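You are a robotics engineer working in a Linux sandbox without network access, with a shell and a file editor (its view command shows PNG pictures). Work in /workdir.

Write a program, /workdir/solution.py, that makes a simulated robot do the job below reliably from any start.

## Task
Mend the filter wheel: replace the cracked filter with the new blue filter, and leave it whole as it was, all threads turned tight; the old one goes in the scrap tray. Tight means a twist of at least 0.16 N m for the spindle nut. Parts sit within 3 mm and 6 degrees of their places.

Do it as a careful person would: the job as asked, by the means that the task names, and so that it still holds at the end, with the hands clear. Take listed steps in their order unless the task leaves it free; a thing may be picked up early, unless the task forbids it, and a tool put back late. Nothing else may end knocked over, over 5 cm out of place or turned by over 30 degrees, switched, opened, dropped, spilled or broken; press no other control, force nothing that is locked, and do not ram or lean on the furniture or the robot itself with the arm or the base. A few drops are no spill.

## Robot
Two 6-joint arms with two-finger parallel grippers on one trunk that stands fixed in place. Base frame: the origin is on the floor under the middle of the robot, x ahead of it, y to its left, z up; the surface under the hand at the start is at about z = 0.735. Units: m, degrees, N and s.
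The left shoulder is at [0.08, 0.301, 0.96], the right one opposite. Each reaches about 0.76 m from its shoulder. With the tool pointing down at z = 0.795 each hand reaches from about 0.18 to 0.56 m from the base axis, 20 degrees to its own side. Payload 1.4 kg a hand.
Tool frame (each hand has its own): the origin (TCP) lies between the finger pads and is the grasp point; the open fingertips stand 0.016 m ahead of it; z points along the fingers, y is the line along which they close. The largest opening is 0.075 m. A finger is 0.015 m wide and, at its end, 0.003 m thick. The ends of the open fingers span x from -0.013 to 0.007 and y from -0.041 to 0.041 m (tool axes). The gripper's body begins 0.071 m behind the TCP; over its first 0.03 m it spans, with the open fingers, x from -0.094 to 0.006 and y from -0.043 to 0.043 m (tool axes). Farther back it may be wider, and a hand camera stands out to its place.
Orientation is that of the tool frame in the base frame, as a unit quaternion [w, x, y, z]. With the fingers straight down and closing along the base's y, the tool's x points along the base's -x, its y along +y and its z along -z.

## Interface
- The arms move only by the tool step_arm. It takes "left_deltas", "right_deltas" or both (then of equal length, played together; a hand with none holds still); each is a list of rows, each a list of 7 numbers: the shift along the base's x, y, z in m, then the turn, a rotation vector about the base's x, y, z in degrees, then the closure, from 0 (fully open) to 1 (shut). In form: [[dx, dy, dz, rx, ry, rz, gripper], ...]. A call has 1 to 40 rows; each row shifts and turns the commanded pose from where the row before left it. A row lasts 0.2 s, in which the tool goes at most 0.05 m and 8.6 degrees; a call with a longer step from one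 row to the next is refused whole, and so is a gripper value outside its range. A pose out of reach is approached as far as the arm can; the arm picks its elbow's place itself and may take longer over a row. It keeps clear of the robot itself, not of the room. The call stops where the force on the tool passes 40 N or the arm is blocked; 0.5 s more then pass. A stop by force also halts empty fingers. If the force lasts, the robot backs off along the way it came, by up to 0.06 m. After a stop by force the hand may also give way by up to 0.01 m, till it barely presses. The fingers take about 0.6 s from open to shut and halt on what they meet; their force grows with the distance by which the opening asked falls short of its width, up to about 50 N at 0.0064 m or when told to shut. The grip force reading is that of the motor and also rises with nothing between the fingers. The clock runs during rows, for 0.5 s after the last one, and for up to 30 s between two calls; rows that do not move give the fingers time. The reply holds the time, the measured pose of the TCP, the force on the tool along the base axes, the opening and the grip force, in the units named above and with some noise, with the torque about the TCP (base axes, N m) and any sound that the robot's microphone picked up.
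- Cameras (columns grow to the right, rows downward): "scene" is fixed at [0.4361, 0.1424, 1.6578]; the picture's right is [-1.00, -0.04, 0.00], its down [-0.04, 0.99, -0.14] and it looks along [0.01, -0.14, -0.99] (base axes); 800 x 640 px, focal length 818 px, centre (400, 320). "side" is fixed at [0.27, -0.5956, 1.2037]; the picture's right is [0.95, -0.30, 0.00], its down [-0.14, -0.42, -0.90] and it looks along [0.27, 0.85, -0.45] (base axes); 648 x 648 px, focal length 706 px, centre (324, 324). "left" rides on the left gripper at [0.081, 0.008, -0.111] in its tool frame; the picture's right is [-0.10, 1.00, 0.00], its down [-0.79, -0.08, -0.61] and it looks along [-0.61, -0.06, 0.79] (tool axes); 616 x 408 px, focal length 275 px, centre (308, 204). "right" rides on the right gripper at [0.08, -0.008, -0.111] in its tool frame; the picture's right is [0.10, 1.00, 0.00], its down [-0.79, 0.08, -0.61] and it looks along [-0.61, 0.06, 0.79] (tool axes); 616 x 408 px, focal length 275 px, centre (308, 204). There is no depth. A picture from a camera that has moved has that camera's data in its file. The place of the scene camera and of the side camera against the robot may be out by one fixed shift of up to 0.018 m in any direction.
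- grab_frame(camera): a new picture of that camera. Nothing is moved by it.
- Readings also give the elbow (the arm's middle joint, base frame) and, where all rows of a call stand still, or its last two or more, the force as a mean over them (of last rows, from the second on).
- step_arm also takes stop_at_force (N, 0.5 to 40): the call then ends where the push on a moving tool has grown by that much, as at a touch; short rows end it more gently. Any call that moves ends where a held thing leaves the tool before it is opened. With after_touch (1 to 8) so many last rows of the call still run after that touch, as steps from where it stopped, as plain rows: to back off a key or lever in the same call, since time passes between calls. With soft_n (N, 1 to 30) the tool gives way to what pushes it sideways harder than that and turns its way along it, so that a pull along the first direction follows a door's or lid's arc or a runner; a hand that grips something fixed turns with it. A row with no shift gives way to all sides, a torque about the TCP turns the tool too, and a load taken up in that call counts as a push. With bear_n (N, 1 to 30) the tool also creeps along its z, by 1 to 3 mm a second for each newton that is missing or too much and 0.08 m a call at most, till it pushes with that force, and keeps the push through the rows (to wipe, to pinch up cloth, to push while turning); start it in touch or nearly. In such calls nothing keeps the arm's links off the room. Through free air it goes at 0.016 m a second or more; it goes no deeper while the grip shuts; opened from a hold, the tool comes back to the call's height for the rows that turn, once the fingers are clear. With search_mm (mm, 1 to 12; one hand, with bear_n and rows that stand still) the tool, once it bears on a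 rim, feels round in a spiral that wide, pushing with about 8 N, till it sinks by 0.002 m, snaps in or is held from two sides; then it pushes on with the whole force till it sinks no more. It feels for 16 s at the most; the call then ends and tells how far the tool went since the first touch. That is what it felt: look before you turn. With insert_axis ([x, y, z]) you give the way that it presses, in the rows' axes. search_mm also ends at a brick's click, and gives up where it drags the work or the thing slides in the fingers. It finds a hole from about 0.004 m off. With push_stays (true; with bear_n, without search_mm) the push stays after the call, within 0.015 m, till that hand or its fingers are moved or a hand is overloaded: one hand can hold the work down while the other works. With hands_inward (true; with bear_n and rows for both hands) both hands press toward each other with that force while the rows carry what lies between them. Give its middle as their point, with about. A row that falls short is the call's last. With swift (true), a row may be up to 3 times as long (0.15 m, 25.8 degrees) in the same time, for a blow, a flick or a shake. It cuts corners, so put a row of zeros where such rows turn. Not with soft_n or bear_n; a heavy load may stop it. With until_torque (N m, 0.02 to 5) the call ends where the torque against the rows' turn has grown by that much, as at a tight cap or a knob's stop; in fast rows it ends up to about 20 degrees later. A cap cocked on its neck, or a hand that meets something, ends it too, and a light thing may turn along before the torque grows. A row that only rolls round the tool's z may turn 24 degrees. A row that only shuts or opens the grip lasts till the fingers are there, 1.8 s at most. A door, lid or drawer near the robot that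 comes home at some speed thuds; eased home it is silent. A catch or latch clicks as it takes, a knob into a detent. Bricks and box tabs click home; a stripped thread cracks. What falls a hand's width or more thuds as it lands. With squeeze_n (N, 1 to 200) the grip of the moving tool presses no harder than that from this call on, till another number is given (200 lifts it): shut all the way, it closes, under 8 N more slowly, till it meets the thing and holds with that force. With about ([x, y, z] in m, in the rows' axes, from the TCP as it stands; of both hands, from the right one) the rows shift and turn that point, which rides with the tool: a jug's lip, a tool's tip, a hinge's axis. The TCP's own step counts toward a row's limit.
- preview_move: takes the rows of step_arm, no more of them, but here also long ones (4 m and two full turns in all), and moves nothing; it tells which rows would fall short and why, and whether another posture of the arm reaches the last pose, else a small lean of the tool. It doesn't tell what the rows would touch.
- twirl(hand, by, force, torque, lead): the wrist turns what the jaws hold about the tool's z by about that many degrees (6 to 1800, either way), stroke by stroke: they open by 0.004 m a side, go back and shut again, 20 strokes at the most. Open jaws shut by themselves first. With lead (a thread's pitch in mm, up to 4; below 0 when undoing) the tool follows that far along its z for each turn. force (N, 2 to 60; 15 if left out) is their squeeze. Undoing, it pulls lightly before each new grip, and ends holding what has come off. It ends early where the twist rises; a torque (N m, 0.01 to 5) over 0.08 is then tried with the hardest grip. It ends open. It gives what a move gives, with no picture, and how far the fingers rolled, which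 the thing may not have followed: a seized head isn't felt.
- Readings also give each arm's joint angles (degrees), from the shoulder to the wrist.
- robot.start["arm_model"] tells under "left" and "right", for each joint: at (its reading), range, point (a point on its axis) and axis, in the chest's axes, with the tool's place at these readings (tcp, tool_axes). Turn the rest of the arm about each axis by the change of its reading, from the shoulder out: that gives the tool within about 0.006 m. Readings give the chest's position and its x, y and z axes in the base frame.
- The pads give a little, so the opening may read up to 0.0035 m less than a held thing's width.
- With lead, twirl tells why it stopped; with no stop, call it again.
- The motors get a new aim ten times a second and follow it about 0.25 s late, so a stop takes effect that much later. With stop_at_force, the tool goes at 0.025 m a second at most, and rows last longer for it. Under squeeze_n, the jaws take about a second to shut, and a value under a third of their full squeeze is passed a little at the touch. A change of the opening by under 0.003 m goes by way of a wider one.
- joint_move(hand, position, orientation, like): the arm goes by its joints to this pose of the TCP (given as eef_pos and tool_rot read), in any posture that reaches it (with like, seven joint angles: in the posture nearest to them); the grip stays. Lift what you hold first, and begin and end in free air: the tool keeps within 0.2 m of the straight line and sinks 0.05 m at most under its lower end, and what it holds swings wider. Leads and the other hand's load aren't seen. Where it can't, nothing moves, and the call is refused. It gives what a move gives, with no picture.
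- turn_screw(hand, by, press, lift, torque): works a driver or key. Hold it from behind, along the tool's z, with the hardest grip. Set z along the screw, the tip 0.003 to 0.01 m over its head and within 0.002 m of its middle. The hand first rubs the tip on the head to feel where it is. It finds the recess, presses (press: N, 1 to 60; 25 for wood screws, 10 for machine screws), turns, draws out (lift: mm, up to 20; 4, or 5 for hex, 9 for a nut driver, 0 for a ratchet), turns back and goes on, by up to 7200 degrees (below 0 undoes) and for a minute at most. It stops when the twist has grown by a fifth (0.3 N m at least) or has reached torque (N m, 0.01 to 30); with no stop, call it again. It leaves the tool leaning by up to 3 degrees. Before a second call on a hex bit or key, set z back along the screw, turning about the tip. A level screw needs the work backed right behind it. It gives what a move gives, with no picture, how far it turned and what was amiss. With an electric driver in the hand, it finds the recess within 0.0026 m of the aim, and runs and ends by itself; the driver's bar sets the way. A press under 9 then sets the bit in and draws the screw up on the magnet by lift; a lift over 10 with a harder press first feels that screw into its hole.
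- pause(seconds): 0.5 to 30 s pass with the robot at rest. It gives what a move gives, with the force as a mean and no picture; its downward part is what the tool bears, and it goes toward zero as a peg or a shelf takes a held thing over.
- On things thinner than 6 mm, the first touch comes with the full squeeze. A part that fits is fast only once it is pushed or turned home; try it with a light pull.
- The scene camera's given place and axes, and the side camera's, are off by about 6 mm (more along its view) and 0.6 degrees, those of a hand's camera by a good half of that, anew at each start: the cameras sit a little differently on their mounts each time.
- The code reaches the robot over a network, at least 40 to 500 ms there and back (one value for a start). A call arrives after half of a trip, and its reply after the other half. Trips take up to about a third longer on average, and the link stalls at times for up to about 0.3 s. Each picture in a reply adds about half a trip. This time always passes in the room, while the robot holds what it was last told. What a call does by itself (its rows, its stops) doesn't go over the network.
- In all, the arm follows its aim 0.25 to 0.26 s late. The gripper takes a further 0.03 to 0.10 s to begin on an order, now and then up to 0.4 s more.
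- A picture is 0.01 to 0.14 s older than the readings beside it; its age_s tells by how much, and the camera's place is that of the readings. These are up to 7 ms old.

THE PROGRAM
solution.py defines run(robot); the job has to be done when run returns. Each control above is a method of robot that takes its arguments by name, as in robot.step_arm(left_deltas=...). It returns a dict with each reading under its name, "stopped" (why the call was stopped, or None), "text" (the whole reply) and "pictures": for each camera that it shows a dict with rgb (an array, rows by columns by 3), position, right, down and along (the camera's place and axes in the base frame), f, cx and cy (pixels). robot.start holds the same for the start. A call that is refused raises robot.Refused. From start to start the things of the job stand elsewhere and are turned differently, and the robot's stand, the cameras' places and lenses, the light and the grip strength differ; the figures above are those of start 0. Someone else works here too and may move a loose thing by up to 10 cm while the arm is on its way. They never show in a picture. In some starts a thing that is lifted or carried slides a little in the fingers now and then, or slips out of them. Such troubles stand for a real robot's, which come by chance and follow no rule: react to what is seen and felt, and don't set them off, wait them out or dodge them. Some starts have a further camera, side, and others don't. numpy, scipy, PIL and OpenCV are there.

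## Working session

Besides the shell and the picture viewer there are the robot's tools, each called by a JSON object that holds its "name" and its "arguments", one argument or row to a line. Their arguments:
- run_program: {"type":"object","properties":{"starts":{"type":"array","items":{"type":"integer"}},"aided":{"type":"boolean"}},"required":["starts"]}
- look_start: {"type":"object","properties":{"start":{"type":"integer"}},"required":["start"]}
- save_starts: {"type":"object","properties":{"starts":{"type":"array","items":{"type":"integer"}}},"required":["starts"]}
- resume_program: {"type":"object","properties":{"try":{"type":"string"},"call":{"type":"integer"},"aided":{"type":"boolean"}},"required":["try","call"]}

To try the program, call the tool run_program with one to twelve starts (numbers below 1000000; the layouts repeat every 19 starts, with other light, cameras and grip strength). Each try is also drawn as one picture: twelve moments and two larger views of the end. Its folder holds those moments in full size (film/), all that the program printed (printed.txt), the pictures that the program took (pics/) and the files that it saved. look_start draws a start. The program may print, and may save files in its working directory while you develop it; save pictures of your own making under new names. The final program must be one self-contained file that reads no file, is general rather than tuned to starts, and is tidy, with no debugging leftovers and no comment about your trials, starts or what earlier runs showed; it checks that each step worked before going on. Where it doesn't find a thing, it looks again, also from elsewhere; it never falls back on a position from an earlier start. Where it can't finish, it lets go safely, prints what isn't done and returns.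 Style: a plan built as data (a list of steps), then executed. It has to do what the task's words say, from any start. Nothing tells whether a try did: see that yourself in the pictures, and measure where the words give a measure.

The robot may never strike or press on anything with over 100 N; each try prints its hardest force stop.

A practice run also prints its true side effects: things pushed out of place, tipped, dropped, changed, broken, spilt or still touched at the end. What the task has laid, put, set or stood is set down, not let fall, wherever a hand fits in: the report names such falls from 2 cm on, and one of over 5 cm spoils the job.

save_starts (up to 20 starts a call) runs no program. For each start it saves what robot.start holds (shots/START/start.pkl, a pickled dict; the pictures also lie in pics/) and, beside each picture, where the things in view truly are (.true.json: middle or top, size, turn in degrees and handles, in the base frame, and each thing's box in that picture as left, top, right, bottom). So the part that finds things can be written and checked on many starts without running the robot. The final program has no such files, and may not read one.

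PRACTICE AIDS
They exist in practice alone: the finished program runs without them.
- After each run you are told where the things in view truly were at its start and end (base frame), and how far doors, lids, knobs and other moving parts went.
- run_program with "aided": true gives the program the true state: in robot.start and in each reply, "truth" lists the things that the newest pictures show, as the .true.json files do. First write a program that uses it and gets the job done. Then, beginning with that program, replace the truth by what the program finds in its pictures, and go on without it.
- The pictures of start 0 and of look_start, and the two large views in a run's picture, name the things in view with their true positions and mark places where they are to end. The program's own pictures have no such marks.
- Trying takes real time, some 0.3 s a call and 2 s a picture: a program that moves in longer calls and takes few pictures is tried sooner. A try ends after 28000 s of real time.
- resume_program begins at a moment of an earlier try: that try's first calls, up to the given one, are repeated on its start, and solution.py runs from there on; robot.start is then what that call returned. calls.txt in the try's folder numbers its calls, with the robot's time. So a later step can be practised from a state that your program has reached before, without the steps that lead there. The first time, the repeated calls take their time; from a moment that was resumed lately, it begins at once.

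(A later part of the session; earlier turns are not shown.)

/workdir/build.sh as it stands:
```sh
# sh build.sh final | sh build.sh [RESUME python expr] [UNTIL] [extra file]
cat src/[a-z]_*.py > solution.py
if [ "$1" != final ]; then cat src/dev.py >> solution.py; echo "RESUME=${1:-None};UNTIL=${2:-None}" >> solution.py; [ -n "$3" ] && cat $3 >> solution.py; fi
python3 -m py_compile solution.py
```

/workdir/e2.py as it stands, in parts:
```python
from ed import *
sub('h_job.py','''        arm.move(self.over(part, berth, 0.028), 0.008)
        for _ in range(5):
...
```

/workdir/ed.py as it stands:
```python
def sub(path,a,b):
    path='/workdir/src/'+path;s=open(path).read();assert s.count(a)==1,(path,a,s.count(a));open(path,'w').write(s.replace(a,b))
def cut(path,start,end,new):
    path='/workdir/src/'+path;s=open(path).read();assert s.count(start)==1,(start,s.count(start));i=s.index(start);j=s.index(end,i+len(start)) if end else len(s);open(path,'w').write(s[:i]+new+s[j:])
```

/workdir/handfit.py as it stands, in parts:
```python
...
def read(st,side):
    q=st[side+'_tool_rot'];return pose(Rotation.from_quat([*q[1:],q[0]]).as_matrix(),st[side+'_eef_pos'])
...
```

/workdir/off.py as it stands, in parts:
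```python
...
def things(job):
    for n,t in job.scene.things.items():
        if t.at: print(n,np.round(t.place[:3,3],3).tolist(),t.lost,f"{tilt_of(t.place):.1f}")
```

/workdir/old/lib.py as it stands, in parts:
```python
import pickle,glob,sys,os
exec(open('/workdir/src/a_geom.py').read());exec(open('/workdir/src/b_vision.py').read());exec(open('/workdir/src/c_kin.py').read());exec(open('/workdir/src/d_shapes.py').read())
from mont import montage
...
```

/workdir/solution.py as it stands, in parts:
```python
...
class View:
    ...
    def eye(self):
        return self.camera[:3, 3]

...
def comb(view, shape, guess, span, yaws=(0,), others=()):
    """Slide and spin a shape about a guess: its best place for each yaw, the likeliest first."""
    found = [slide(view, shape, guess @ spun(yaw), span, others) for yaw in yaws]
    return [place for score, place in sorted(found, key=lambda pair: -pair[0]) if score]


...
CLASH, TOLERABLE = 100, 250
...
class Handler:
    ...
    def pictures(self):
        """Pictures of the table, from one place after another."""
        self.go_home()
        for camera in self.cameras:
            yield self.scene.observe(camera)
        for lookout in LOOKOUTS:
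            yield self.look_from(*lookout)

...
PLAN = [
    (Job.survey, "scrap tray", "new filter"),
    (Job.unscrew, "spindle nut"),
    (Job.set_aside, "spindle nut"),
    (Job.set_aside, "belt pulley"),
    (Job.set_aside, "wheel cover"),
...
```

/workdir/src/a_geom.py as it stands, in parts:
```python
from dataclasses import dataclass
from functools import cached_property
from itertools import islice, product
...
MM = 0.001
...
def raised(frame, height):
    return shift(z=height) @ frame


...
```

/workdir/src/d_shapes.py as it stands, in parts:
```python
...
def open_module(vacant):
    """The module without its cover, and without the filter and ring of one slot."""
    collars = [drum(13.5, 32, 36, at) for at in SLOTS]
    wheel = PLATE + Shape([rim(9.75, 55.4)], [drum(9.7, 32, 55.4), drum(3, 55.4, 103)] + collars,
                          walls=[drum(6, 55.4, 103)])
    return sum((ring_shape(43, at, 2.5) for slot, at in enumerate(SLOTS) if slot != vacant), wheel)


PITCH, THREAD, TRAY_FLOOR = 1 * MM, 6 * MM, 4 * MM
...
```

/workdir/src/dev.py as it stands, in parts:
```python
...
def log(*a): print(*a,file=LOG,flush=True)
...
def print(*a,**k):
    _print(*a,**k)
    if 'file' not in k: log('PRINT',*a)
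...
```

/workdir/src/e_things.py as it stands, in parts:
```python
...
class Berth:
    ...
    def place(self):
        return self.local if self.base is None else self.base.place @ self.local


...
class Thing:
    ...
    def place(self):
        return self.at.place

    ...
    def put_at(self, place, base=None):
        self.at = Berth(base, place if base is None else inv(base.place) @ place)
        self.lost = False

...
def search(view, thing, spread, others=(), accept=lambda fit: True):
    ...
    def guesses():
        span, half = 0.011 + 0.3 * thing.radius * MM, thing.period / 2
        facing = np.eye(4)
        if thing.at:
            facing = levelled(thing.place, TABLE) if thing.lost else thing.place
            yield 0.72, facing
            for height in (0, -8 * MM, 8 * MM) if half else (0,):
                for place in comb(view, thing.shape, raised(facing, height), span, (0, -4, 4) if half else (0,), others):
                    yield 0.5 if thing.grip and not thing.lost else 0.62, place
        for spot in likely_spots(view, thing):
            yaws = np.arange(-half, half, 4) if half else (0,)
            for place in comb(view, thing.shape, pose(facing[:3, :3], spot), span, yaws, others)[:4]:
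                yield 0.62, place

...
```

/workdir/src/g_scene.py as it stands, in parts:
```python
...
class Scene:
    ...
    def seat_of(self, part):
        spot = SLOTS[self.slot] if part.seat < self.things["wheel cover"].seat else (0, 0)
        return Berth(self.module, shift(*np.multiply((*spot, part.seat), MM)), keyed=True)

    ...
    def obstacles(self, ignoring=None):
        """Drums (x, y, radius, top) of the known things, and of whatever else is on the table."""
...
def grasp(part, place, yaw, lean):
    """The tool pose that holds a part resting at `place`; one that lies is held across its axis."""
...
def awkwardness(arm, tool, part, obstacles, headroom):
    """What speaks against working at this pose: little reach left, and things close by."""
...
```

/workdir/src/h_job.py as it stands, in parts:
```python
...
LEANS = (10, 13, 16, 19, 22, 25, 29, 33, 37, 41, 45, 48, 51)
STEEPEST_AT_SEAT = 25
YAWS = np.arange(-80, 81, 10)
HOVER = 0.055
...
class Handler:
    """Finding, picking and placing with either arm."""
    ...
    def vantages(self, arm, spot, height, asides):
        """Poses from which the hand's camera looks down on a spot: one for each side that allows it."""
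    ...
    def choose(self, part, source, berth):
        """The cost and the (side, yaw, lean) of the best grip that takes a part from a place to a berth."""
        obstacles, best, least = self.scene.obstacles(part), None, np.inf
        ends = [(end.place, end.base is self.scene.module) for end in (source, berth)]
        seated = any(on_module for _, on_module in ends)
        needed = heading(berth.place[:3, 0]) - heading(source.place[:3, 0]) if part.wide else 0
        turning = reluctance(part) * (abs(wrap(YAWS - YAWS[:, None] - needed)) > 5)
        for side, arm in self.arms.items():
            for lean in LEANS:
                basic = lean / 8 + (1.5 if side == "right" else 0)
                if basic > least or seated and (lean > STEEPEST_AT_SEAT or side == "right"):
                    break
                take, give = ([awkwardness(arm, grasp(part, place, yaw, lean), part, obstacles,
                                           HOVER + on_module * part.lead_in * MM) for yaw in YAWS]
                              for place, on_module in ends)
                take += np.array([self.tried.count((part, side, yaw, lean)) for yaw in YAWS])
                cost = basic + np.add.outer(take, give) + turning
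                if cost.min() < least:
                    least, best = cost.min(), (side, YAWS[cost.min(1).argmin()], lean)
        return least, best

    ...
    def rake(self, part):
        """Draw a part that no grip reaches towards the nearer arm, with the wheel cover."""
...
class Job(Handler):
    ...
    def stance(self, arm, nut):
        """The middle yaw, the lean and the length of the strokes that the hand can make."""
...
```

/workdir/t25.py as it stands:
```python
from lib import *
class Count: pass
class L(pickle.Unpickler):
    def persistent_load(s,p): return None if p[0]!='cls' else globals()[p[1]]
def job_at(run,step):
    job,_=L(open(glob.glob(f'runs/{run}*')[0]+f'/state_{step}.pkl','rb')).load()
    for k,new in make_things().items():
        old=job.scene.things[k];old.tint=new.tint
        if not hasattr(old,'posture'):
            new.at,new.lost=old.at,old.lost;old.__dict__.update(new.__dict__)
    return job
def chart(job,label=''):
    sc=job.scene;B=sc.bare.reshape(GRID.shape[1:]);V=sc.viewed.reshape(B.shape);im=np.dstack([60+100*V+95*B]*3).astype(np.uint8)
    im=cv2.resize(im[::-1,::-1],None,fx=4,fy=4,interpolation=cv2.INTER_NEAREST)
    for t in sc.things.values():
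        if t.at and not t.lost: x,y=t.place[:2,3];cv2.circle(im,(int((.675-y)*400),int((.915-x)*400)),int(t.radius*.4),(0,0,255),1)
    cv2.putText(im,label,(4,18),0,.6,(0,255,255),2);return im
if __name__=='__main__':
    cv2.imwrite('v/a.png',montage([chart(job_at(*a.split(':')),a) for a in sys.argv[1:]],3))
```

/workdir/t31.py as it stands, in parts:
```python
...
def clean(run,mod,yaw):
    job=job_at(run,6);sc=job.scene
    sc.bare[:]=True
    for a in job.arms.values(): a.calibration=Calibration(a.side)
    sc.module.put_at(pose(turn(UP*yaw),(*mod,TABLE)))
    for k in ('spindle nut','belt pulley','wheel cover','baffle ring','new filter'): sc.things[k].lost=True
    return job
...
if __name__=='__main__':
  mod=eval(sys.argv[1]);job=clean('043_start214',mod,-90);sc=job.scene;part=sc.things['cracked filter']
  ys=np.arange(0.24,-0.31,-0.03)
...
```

View /workdir/runs/044_start239/film.png

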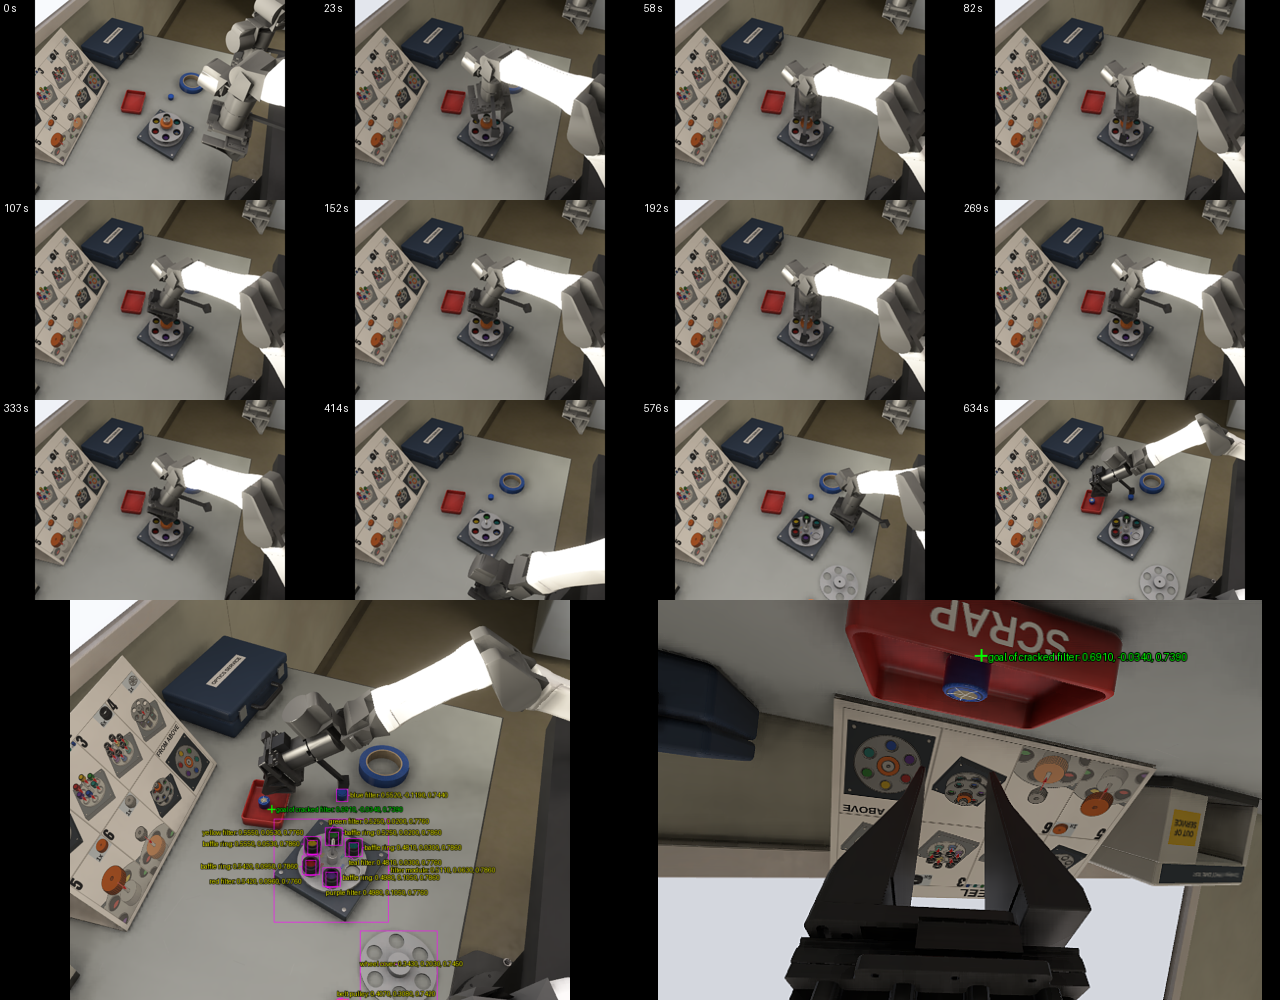

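```bash
cd /workdir; cat > x_rake.py <<'E'
_bring=Handler.bring
def bring(s,part,berths):
    if part.name=='new filter' and not DEV.get('raked'):
        s.rake(part);DEV['raked']=True;log('RAKED',part.place[:3,3])
    return _bring(s,part,berths)
Handler.bring=bring
E
sh build.sh "('043_start218',7)" 10 x_rake.py
```

```text
(no output)
```

{"name": "resume_program", "arguments": {
  "try": "043_start218",
  "call": 496,
  "aided": true
}}

```text
start 218: the program ran to its end; ended at 1089 s after 261 calls; force stops 0; side effects: none; picture: runs/045_start218/film.png
truly, at the start (base frame, m): filter module middle [0.539, 0.185, 0.786], turned -87.0 degrees; blue filter middle [0.689, -0.205, 0.744], turned 105.0 degrees; baffle ring middle [0.494, 0.183, 0.786], turned -87.0 degrees; teal filter middle [0.519, 0.145, 0.776], turned -87.0 degrees; baffle ring middle [0.519, 0.145, 0.786], turned -87.0 degrees; green filter middle [0.564, 0.147, 0.776], turned -87.0 degrees; baffle ring middle [0.564, 0.147, 0.786], turned -87.0 degrees; yellow filter middle [0.584, 0.187, 0.776], turned -87.0 degrees; baffle ring middle [0.584, 0.187, 0.786], turned -87.0 degrees; red filter middle [0.56, 0.225, 0.776], turned -87.0 degrees; baffle ring middle [0.56, 0.225, 0.786], turned -87.0 degrees; purple filter middle [0.515, 0.223, 0.776], turned -87.0 degrees; baffle ring middle [0.515, 0.223, 0.786], turned -87.0 degrees; wheel cover middle [0.539, 0.185, 0.801], turned -87.0 degrees; belt pulley middle [0.539, 0.185, 0.818], turned -87.0 degrees; spindle nut middle [0.539, 0.185, 0.834], turned -87.0 degrees
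truly, at the end (base frame, m): filter module middle [0.539, 0.185, 0.786], turned -87.0 degrees; blue filter middle [0.494, 0.182, 0.776], turned 107.0 degrees; baffle ring middle [0.494, 0.182, 0.786], turned -87.0 degrees; teal filter middle [0.519, 0.145, 0.776], turned -87.0 degrees; baffle ring middle [0.519, 0.144, 0.786], turned -87.0 degrees; green filter middle [0.564, 0.147, 0.776], turned -87.0 degrees; baffle ring middle [0.564, 0.148, 0.786], turned -87.0 degrees; yellow filter middle [0.584, 0.188, 0.776], turned -87.0 degrees; baffle ring middle [0.584, 0.188, 0.786], turned -87.0 degrees; red filter middle [0.56, 0.225, 0.776], turned -87.0 degrees; baffle ring middle [0.56, 0.225, 0.786], turned -87.0 degrees; purple filter middle [0.515, 0.223, 0.776], turned -87.0 degrees; baffle ring middle [0.515, 0.223, 0.786], turned -86.0 degrees; wheel cover middle [0.54, 0.185, 0.801], turned -87.0 degrees; belt pulley middle [0.329, 0.298, 0.742], turned -86.0 degrees; spindle nut middle [0.359, 0.376, 0.744], turned -19.0 degrees
Done t=1089 calls=757 pics=68
```

```bash
cd /workdir; grep "PRINT\|RAKED\|choose\|STEP\| rake " runs/045_start218/log.txt | cut -c1-190 | head -40
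```

```text
STEP 7 fit new filter call 496 real 0s
       choose wheel cover [0.29 0.51]->[ 0.38 -0.02]: (np.float64(2.3457860808406354), ('left', np.int64(-30), 10)) 0.2s
       choose new filter [ 0.65 -0.28]->[ 0.65 -0.28]: (np.float64(6.126214157119725), ('right', np.int64(0), 37)) 0.7s
       choose new filter [ 0.64 -0.3 ]->[ 0.64 -0.3 ]: (np.float64(5.625044653598171), ('right', np.int64(0), 33)) 0.6s
       choose new filter [ 0.62 -0.32]->[ 0.62 -0.32]: (np.float64(5.127515990996968), ('right', np.int64(0), 29)) 0.6s
       choose new filter [ 0.61 -0.34]->[ 0.61 -0.34]: (np.float64(5.130962804832198), ('right', np.int64(0), 29)) 0.6s
       choose new filter [ 0.64 -0.18]->[ 0.64 -0.18]: (np.float64(6.1269058354396675), ('right', np.int64(10), 37)) 0.7s
       choose new filter [ 0.62 -0.16]->[ 0.62 -0.16]: (np.float64(5.672481726409234), ('right', np.int64(20), 33)) 0.7s
       choose new filter [ 0.6  -0.14]->[ 0.6  -0.14]: (np.float64(5.630547381815519), ('right', np.int64(20), 33)) 0.7s
       choose new filter [ 0.59 -0.13]->[ 0.59 -0.13]: (np.float64(5.127244548933306), ('right', np.int64(20), 29)) 0.7s
 558 t832 r rake n3 cmd[  0.12  -3.49 -11.51] got[  0.43  -3.35 -11.32] at[ 155.96 -422.15   86.43] y97 l68 F[-1.8  1.4  0. ] Mz0.02 w37.5
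 569 t852 r rake n38 cmd[-83.74 101.53   3.53] got[-81.11 102.19   5.77] at[  75.24 -319.78   79.23] y97 l69 F[-3.3 -0.5  1.4] Mz-0.04 w37.5
RAKED [ 0.59 -0.14  0.73]
       choose new filter [ 0.59 -0.14]->[0.49 0.16]: (inf, None) 1.1s
       choose new filter [ 0.59 -0.14]->[0.34 0.1 ]: (np.float64(5.276920558470943), ('right', np.int64(40), 29)) 1.3s
       choose new filter [0.34 0.1 ]->[0.49 0.16]: (np.float64(4.502883214432437), ('left', np.int64(0), 10)) 1.2s
       choose new filter [0.34 0.1 ]->[0.49 0.16]: (np.float64(4.49134109911471), ('left', np.int64(0), 10)) 1.2s
STEP 8 fit baffle ring call 662 real 166s
       choose baffle ring [0.44 0.36]->[0.49 0.16]: (np.float64(5.471513350447919), ('left', np.int64(0), 10)) 1.2s
STEP 9 fit wheel cover call 705 real 202s
       choose wheel cover [ 0.38 -0.02]->[0.54 0.17]: (np.float64(5.240950786020381), ('left', np.int64(-20), 22)) 0.8s
STEP end call 757
PRINT Done t=1089 calls=757 pics=68
```

```bash
cd /workdir; cat > t35.py <<'E'
from t31 import *
yaw=float(sys.argv[1])
ys=np.arange(0.42,-0.07,-0.06)
print('      '+' '.join(f'{y*100:8.0f}' for y in ys))
for x in np.arange(0.60,0.33,-0.04):
    row=''
    for y in ys:
        job=clean('043_start214',(x,y),yaw);sc=job.scene;sc.tray.lost=True;del job.arms['right'];arm=job.arms['left']
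        sc.things['cracked filter'].lost=True
        t=''
        nut=sc.things['spindle nut'];nut.put_at(raised(sc.seat_of(nut).place,-THREAD),sc.module)
        try: s=job.stance(arm,nut);t+=f'{s[2]//30}'
        except Mishap: t+='N'
        t+=str(len(list(job.vantages(arm,sc.module.place[:3,3],0.27,(0,35,-35,15,-15)))));nut.lost=True
        def seat(p):
            ob=sc.obstacles(p);best=np.inf;pl=sc.seat_of(p).place
            for lean in (25,19,13,22,16,10):
                for yw in YAWS:
                    best=min(best,awkwardness(arm,grasp(p,pl,yw,lean),p,ob,HOVER+p.lead_in*MM))
                    if best<100: return '.'
            return '+' if best<225 else 'X'
        t+=seat(sc.things['wheel cover'])+seat(sc.things['belt pulley'])
        for slot in (1,4):
            sc.slot=slot;sc.module.body=open_module(slot);t+=seat(sc.things['baffle ring'])+seat(sc.things['new filter'])
        row+=' '+t
    print(f'{x:.2f}  ',row,flush=True)
E
export OMP_NUM_THREADS=1; (python3 t35.py -60 > o1.txt &) ; python3 t35.py -110; sleep 8; cat o1.txt
```

```text
            42       36       30       24       18       12        6        0       -6
0.60    25+.XX.. 25..XX.. 25..XX.. 25..XX.. 25+.XX.. 25XXXX.. 25XXXX.. 25XXXX+. N5XXXXXX
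0.56    35...... 35...... 35...... 35...... 35...... 35..++.. 25++XX.. 25XXXX.. 25XXXX+.
0.52    45...... 45...... 45...... 45...... 45...... 45...... 35...... 25..XX.. 25XXXX..
0.48    45...... 45...... 45...... 45...... 45...... 45...... 45...... 35...... 25+.XX..
0.44    45...... 45...... 45...... 45...... 45...... 45...... 45...... 45...... 25......
0.40    45...... 45...... 45...... 45...... 45...... 45...... 45...... 45...... 35......
0.36    45...... 45...... 45...... 45...... 45...... 45...... 45...... 45...... 45......
            42       36       30       24       18       12        6        0       -6
0.60    25+.XX.. 25..XX.. 25..XX.. 25..XX.. 25+.XX.. 25XXXX.. 25XXXX.. 25XXXXXX N5XXXXXX
0.56    35...... 35...... 35...... 35...... 35...... 35...... 25++XX.. 25XXXX.. 25XXXXXX
0.52    45...... 45...... 45...... 45...... 45...... 45...... 35...... 25..+... 25XXXX..
0.48    45...... 45...... 45...... 45...... 45...... 45...... 45...... 35...... 25+.....
0.44    45...... 45...... 45...... 45...... 45...... 45...... 45...... 45...... 25......
0.40    45...... 45...... 45...... 45...... 45...... 45...... 45...... 45...... 35......
0.36    45...... 45...... 45...... 45...... 45...... 45...... 45...... 45...... 45......
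```

```bash
cd /workdir; cat > e3.py <<'E'
from ed import *
sub('h_job.py','''STEEPEST_AT_SEAT = 25
''','''STEEP_AT_SEAT, STEEPEST_AT_SEAT = 25, 33
''')
sub('h_job.py','''                basic = lean / 8 + (1.5 if side == "right" else 0)
''','''                basic = lean / 8 + 1.5 * (side == "right") + CLASH * (seated and lean > STEEP_AT_SEAT)
''')
E
python3 e3.py; sh build.sh final; awk 'length>120{print FILENAME": "FNR": "length}' src/[a-z]_*.py; grep -n "^# -----" -B3 -A2 solution.py | grep -v "^--" | cut -c1-80 | awk -F'[-:]' '{print}' | head -60; sed -n 1,275p src/b_vision.py
```

```text
src/e_things.py: 177: 121
17-BENCH = np.c_[GRID.reshape(2, -1).T, np.full(GRID[0].size, TABLE)]
18-
19-
20:# ---------------------------------------------------------------- poses
21-
22-def pose(rot=None, at=(0, 0, 0)):
98-    return heading(np.cross(tool[:3, 1], UP))
99-
100-
101:# ---------------------------------------------------------------- pictures
102-
103-class View:
346-    return [place for score, place in sorted(found, key=lambda pair: -pair[0
347-
348-
349:# ---------------------------------------------------------------- the hand 
350-
351-MOUNT = {"left": pose(turn([-28.488, -31.356, 91.734]), (0.0805, 0.0080, -0.
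447-    return mounted(change) if matched.mean() > 0.55 else None
448-
449-
450:# ---------------------------------------------------------------- reach
451-
452-ARM_FOOT = {"left": np.array([0.06, 0.3, 0.96]), "right": np.array([0.06, -0
542-
543-
544-
545:# ---------------------------------------------------------------- shapes of
546-# Each shape stands on its own origin; sizes are in millimetres.
547-
607-TRAY = Shape(oblong(55, 41.2, 25, FAR, 8) + oblong(54, 41.2, 1, NEAR, 8), []
608-
609-
610:# ---------------------------------------------------------------- the thing
611-
612-@dataclass
832-    return abs((saturation * np.exp(1j * np.radians(hue))).mean())
833-
834-
835:# ---------------------------------------------------------------- cameras a
836-
837-class Mishap(Exception):
981-        view.camera = self.place @ self.mount
982-
983-
984:# ---------------------------------------------------------------- what is w
985-
986-# How far a fit may stray from its guess: three turns (degrees), three shift
1229-    return (CLASH + 40 * clash if clash > 0 else 0) + 2 * crowding + max(0,
1230-
1231-
1232:# ---------------------------------------------------------------- handling
1233-
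1234-LEANS = (10, 13, 16, 19, 22, 25, 29, 33, 37, 41, 45, 48, 51)
1767-        raise Mishap(f"the {part.name} does not come to stand upright")
1768-
1769-
1770:# ---------------------------------------------------------------- the job
1771-
1772-STROKES = ((120, 16), (90, 25), (60, 51))      # degrees, and the steepest 
# ---------------------------------------------------------------- pictures

class View:
    """A picture with its camera; `fingers` masks what the hand itself hides."""

    def __init__(self, picture, camera=None):
        axes = np.array([picture["right"], picture["down"], picture["along"]]).T
        self.given = pose(Rotation.from_matrix(axes).as_matrix(), picture["position"])
        self.camera = self.given if camera is None else camera
        self.rgb = np.asarray(picture["rgb"])
        self.image = cv2.GaussianBlur(self.rgb.astype(np.float32), (0, 0), 0.6)
        self.focal = picture["f"]
        self.centre = np.array([picture["cx"], picture["cy"]]) - 0.5
        self.fingers = np.zeros(self.rgb.shape[:2], np.uint8)

    @property
    def eye(self):
        return self.camera[:3, 3]

    def project(self, points):
        local = (np.asarray(points) - self.eye) @ self.camera[:3, :3]
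        return local[..., :2] / np.maximum(local[..., 2:], 1e-3) * self.focal + self.centre

    def normals(self, points, tangents):
        along = unit(self.project(points + 1e-4 * tangents) - self.project(points))
        return np.stack([along[..., 1], -along[..., 0]], -1)

    def shows(self, pixels, margin=4):
        size = np.array(self.rgb.shape[1::-1])
        inside = ((pixels > margin) & (pixels < size - 1 - margin)).all(-1)
        index = np.clip(pixels, 0, size - 1).astype(int)
        return inside & (self.fingers[index[..., 1], index[..., 0]] == 0)

    def sample(self, pixels, image=None, fast=False):
        pixels = np.asarray(pixels, np.float32)
        flat = pixels.reshape(-1, pixels.shape[-2], 2)
        image = self.image if image is None else image
        values = cv2.remap(image, flat[..., 0], flat[..., 1], cv2.INTER_LINEAR if fast else cv2.INTER_CUBIC,
                           borderMode=cv2.BORDER_REPLICATE)
        return values.reshape(pixels.shape[:-1] + image.shape[2:])

    def brightness(self, points):
        """On a logarithmic scale, from the picture as sharp as it came."""
        return np.log(self.sample(self.project(points), self.rgb.astype(np.float32)).mean(-1).clip(0) + 9)

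    @cached_property
    def table(self):
        """Mask of the bare table top: the largest smooth, colourless region."""
        level = np.log(cv2.GaussianBlur(self.image, (0, 0), 1.0) + 8)
        slope = np.hypot(cv2.Sobel(level, -1, 1, 0), cv2.Sobel(level, -1, 0, 1)).max(2) / 8
        smooth = (slope < 0.016) & (self.fingers == 0) & (np.ptp(level, axis=2) < 0.45)
        smooth = cv2.morphologyEx(smooth.astype(np.uint8), cv2.MORPH_OPEN, np.ones((3, 3), np.uint8))
        count, labels = cv2.connectedComponents(smooth, connectivity=4)
        pixels = self.project(BENCH)
        column, row = pixels[self.shows(pixels)].astype(int).T
        votes = np.bincount(labels[row, column], minlength=count + 1)
        votes[0] = 0
        return (labels == votes.argmax()) & (votes.max() > 0)

    @cached_property
    def colours(self):
        """Hue (degrees), saturation and brightness, with the table as the white."""
        white = np.median(self.image[self.table if self.table.sum() > 500 else self.fingers == 0], axis=0)
        return cv2.cvtColor(self.image / np.maximum(white, 1), cv2.COLOR_RGB2HSV)

    def coverage(self, mask, centres, radius):
        """Which share of a level circle about each centre the mask covers."""
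        pixels = self.project(centres[:, None] + circle(radius, 0, spacing=radius)[0])
        return (self.sample(pixels, mask.astype(np.float32), fast=True) * self.shows(pixels)).mean(1)

    def edges(self, pixels, normals, reach):
        """Offset and strength of the best edge within `reach` pixels along each normal."""
        steps = np.arange(-reach - 1, reach + 1.01, 0.5)
        across = np.c_[-normals[:, 1], normals[:, 0]][:, None]
        line = pixels[:, None] + steps[None, :, None] * normals[:, None]
        profile = sum(self.sample(line + side * across) for side in (-0.7, 0, 0.7)) / 3
        slope = norm(profile[:, 2:] - profile[:, :-2], axis=2)
        steps = steps[1:-1]
        inner = slope[:, 1:-1]
        peaks = (inner >= slope[:, :-2]) & (inner >= slope[:, 2:])
        merit = peaks * inner * np.exp(-0.5 * (steps[1:-1] / (0.8 * reach)) ** 2)
        rows, best = np.arange(len(pixels)), merit.argmax(1) + 1
        before, peak, after = (slope[rows, best + k] for k in (-1, 0, 1))
        offset = steps[best] + 0.25 * (before - after) / np.minimum(before - 2 * peak + after, -1e-6)
        return offset, peak * (merit.max(1) > 0)


NEAR, FAR, BACK = 1, -1, -2


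def circle(radius, z, only=0, at=(0.0, 0.0), spacing=2.0 * MM):
    """Points, tangents and sides of a level edge; `only` keeps its NEAR or FAR half, or its BACK third."""
    count = int(np.clip(2 * np.pi * radius / spacing, 14, 110))
    angle = np.arange(count) * 2 * np.pi / count
    cos, sin = np.cos(angle), np.sin(angle)
    return (np.c_[at[0] + radius * cos, at[1] + radius * sin, np.full(count, z)],
            np.c_[-sin, cos, np.zeros(count)], np.full(count, only))


def segment(start, end, count, only=0):
    start, end = np.array(start, float), np.array(end, float)
    share = (np.arange(count)[:, None] + 0.5) / count
    return start + share * (end - start), np.tile(unit(end - start), (count, 1)), np.full(count, only)


def joined(pieces):
    return tuple(np.concatenate(part) for part in zip(*pieces))


def hidden(points, eye, drums, slack=0.6 * MM):
    """Which points lie behind upright drums (x, y, radius, foot, top) as seen from `eye`."""
    ray = eye - points
    rise = np.where(abs(ray[:, 2]) < 1e-6, 1e-6, ray[:, 2])
    result = np.zeros(len(points), bool)
    for x, y, radius, foot, top in drums:
        levels = np.array([[foot + abs(slack) / 2], [top - slack]])
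        enter, leave = np.sort(np.clip((levels - points[:, 2]) / rise, 0, 1), axis=0)
        off = points[:, :2] - (x, y)
        nearest = np.clip(-(off * ray[:, :2]).sum(1) / ((ray[:, :2] ** 2).sum(1) + 1e-12), enter, leave)
        result |= (leave > enter) & (norm(off + nearest[:, None] * ray[:, :2], axis=1) < radius - slack)
    return result


class Shape:
    """A rigid thing: its edges, the drums that hide edges, drums whose flanks show, and
    further drums that only count as obstacles."""

    def __init__(self, edges, drums, flanks=(), walls=()):
        self.edges, self.drums, self.flanks, self.walls = map(list, (edges, drums, flanks, walls))
        self.solids = np.array(self.drums + self.flanks + self.walls)

    def __add__(self, other):
        return Shape(self.edges + other.edges, self.drums + other.drums,
                     self.flanks + other.flanks, self.walls + other.walls)

    def contour(self, eye):
        """All edge points and tangents, and which of them face an eye in the shape's frame."""
        pieces = list(self.edges)
        for x, y, radius, foot, top in self.flanks:
            distance = norm(eye[:2] - (x, y))
            if distance > 1.5 * radius:
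                for side in (-1, 1):
                    angle = np.arctan2(eye[1] - y, eye[0] - x) + side * np.arccos(radius / distance)
                    u, v = x + radius * np.cos(angle), y + radius * np.sin(angle)
                    pieces.append(segment((u, v, foot), (u, v, top), max(2, int((top - foot) / (2.6 * MM)))))
        points, tangents, only = joined(pieces)
        towards = (np.cross(tangents, UP) * unit((eye - points) * (1, 1, 0))).sum(1)
        facing = only * towards >= 1.3 * (only == BACK)
        return points, tangents, facing & ~hidden(points, eye, self.drums)

    def seen(self, view, place, others=()):
        points, tangents, seen = self.contour(carry(inv(place), view.eye))
        placed = carry(place, points)
        seen &= view.shows(view.project(placed))
        for shape, where in others:
            back = inv(where)
            seen &= ~hidden(carry(back, placed), carry(back, view.eye), shape.drums, -1.5 * MM)
        return points, tangents, seen

    def outline(self, view, place, others=()):
        """The edge points, with tangents, that the view shows of the thing at `place`."""
        points, tangents, seen = self.seen(view, place, others)
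        return points[seen], tangents[seen]


class Tumbled(Shape):
    """A shape that `rest` turns over; `bulk` is an upright drum round it."""

    def __init__(self, shape, rest, bulk):
        super().__init__([], [bulk])
        self.inner, self.rest = shape, rest

    def contour(self, eye):
        points, tangents, facing = self.inner.contour(carry(inv(self.rest), eye))
        return carry(self.rest, points), tangents @ self.rest[:3, :3].T, facing


@dataclass
class Fit:
    """A place found in a picture, the share and the number of outline points that matched,
    and the covariance of three turns and three shifts in the shape's axes."""
    place: np.ndarray
    share: float
    count: int
    doubt: np.ndarray


def nudged(place, change):
    return place @ pose(turn(change[:3]), change[3:])


def track(view, shape, guess, spread, others=(), reaches=(6, 5, 4, 3, 2, 2), start=None, yaw=None):
    """Fit a shape's edges to a picture. `spread` is the prior about `guess`: three turns
    (degrees) and three shifts (m), in the shape's own axes or in those of the heading `yaw`."""
    axes = np.kron(np.eye(2), np.eye(3) if yaw is None else guess[:3, :3].T @ turn(UP * yaw))
    prior = axes @ np.diag(np.array(spread, float) ** -2) @ axes.T
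    relative = np.eye(4) if start is None else inv(guess) @ start
    change = np.r_[turn_of(relative[:3, :3]), relative[:3, 3]]
    probes = np.diag([1e-3] * 3 + [1e-6] * 3)
    for reach in reaches:
        place = nudged(guess, change)
        points, tangents = shape.outline(view, place, others)
        if len(points) < 10:
            return Fit(guess, 0.0, 0, inv(prior))
        pixels = view.project(carry(place, points))
        normals = view.normals(carry(place, points), tangents @ place[:3, :3].T)
        offset, strength = view.edges(pixels, normals, reach)
        found = pixels + offset[:, None] * normals
        trust = np.clip((strength - 3) / 12, 0, 1)

        def misfit(trial):
            return ((view.project(carry(nudged(guess, trial), points)) - found) * normals).sum(1)

        base = misfit(change)
        slopes = np.array([(misfit(change + probe) - base) / probe.sum() for probe in probes]).T
        step = np.zeros(6)
        for _ in range(6):
            error = base + slopes @ step
            weight = trust / (1 + (error / (0.2 * reach)) ** 2) / 0.4 ** 2
            normal = slopes.T @ (weight[:, None] * slopes) + prior
            step = -np.linalg.solve(normal, slopes.T @ (weight * base) + prior @ change)
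        change = change + step
    matched = (abs(base + slopes @ step) < 0.6) & (strength > 5)
    return Fit(nudged(guess, change), matched.mean(), int(matched.sum()), inv(normal))


def slide(view, shape, guess, span, others=()):
    """Slide a shape about a guess: how well it lies on edges at best, and where that is."""
    points, tangents = shape.outline(view, guess, others)
    if (count := len(points)) < 15:
        return 0.0, guess
    pitch = 1.4 * norm(view.eye - guess[:3, 3]) / view.focal
    line = np.arange(-span, span + 1e-9, max(pitch, span / 22))
    grid = np.stack(np.meshgrid(line, line, 0), -1).reshape(-1, 3)
    thin = slice(None, None, 1 + count // 120)
    points, tangents = carry(guess, points[thin]), tangents[thin] @ guess[:3, :3].T
    pixels, out = view.project(points + grid[:, None]), 1.3 * view.normals(points, tangents)
    step = norm(view.sample(pixels + out, fast=True) - view.sample(pixels - out, fast=True), axis=-1)
    score = (step / (step + 12) * view.shows(pixels)).mean(1)
    return score.max() * count / (count + 12), pose(at=grid[score.argmax()]) @ guess


def comb(view, shape, guess, span, yaws=(0,), others=()):
    """Slide and spin a shape about a guess: its best place for each yaw, the likeliest first."""
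    found = [slide(view, shape, guess @ spun(yaw), span, others) for yaw in yaws]
    return [place for score, place in sorted(found, key=lambda pair: -pair[0]) if score]


# ---------------------------------------------------------------- the hand in its own picture

MOUNT = {"left": pose(turn([-28.488, -31.356, 91.734]), (0.0805, 0.0080, -0.1107)),
         "right": pose(turn([-30.596, -27.718, 81.108]), (0.0805, -0.0078, -0.1106))}
FINGER = MM * np.array([[-41.9, 1.8, -27.0], [-7.6, -0.3, 11.5], [5.8, 0.2, 16.45],
                        [7.05, 2.7, 16.15], [7.2, 7.5, -11.9], [7.4, 21.7, -46.0]])
WRIST = np.array([-0.044, 0, -0.1663])
LENS = np.array([0.081, 0, -0.111])
BODY = np.array([-0.044, 0, -0.086])
PAD = np.array([0.0005, 0, 0.009])
FULL_OPENING = 0.0752


def finger_corners(side, opening):
    return (FINGER + (0, opening / 2, 0)) * (1, side, 1)


def finger_edges(opening):
    """Outline points of both fingers in the tool's frame; normals point off the finger."""
    pieces = []
    for side in (-1, 1):
        corners = finger_corners(side, opening)
        for k, count in enumerate((16, 6, 2, 12, 16)):
            points, tangents, _ = segment(corners[k], corners[k + 1], count)
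            pieces.append((points, side * tangents))
    return joined(pieces)
```

```bash
cd /workdir; cat > e4.py <<'E'
from ed import *
sub('e_things.py','''                for place in comb(view, thing.shape, raised(facing, height), span, (0, -4, 4) if half else (0,), others):
''','''                for place in comb(view, thing.shape, raised(facing, height), span, spins, others):
''')
sub('e_things.py','''        facing = np.eye(4)
''','''        facing, spins = np.eye(4), (0, -4, 4) if half else (0,)
''')
s=open('src/c_kin.py').read().rstrip('\n')+'\n';open('src/c_kin.py','w').write(s)
sub('a_geom.py','''from dataclasses import dataclass
''','''"""Mend the filter wheel: take it apart down to the cracked filter, scrap that, put the new one in,
and build the wheel up again with the spindle nut tight.

Things are found by fitting their edges to pictures. The module is the landmark that calibrates the
cameras and the arms, and every grip and every seating is steered by the hand's camera. The steps
are listed in PLAN at the end; each checks its result, and is tried again after a mishap.
"""
from dataclasses import dataclass
''')
E
python3 e4.py; sh build.sh final; python3 - <<'E'
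import re,ast
s=open('/workdir/solution.py').read()
print('triple blank',len(re.findall(r'\n\n\n\n',s)),'lines',s.count('\n'))
t=ast.parse(s);names=set()
for n in ast.walk(t):
    if isinstance(n,(ast.FunctionDef,ast.ClassDef)): names.add(n.name)
for n in t.body:
    if isinstance(n,ast.Assign):
        for x in ast.walk(n.targets[0]):
            if isinstance(x,ast.Name): names.add(x.id)
print([n for n in names if len(re.findall(r'\b'+n+r'\b',s))<2])
E
sh build.sh None 1
```

```text
triple blank 0 lines 1959
['run', '__post_init__', '__add__']
```

{"name": "run_program", "arguments": {
  "starts": [239],
  "aided": true
}}

```text
start 239: the program ran to its end; ended at 32 s after 22 calls; force stops 0; side effects: none; picture: runs/046_start239/film.png
truly, at the start (base frame, m): filter module middle [0.511, 0.062, 0.786], turned -103.0 degrees; blue filter middle [0.552, -0.119, 0.744], turned -127.0 degrees; baffle ring middle [0.468, 0.072, 0.786], turned -103.0 degrees; teal filter middle [0.481, 0.029, 0.776], turned -103.0 degrees; baffle ring middle [0.481, 0.029, 0.786], turned -103.0 degrees; baffle ring middle [0.525, 0.02, 0.786], turned -103.0 degrees; yellow filter middle [0.555, 0.053, 0.776], turned -103.0 degrees; baffle ring middle [0.555, 0.053, 0.786], turned -103.0 degrees; red filter middle [0.542, 0.096, 0.776], turned -103.0 degrees; baffle ring middle [0.542, 0.095, 0.786], turned -103.0 degrees; purple filter middle [0.498, 0.105, 0.776], turned -103.0 degrees; baffle ring middle [0.498, 0.105, 0.786], turned -103.0 degrees; wheel cover middle [0.511, 0.062, 0.801], turned -103.0 degrees; belt pulley middle [0.511, 0.062, 0.818], turned -103.0 degrees; spindle nut middle [0.511, 0.062, 0.834], turned -103.0 degrees;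 cracked filter middle [0.468, 0.072, 0.776], turned -103.0 degrees
truly, at the end (base frame, m): filter module middle [0.511, 0.062, 0.786], turned -103.0 degrees; blue filter middle [0.552, -0.119, 0.744], turned -127.0 degrees; baffle ring middle [0.468, 0.072, 0.786], turned -103.0 degrees; teal filter middle [0.481, 0.029, 0.776], turned -103.0 degrees; baffle ring middle [0.481, 0.029, 0.786], turned -103.0 degrees; green filter middle [0.525, 0.02, 0.776], turned -103.0 degrees; baffle ring middle [0.525, 0.02, 0.786], turned -103.0 degrees; yellow filter middle [0.555, 0.053, 0.776], turned -103.0 degrees; baffle ring middle [0.555, 0.053, 0.786], turned -103.0 degrees; red filter middle [0.542, 0.096, 0.776], turned -103.0 degrees; baffle ring middle [0.542, 0.095, 0.786], turned -103.0 degrees; purple filter middle [0.498, 0.105, 0.776], turned -103.0 degrees; baffle ring middle [0.498, 0.105, 0.786], turned -103.0 degrees; wheel cover middle [0.511, 0.062, 0.801], turned -103.0 degrees; belt pulley middle [0.511, 0.062, 0.818], turned -103.0 degrees; spindle nut middle [0.511, 0.062, 0.834], turned -103.0 degrees
Done t=32 calls=22 pics=6
```

```bash
cd /workdir; python3 - <<'E'
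from t25 import *
job=job_at('046_start239',1);print(job.arms['right'].calibration.rest*1000, job.scene.module.place[:3,3])
E
sh build.sh
```

```text
[  0.     0.     0.    19.39 -13.83   0.  ] [0.53 0.05 0.73]
```

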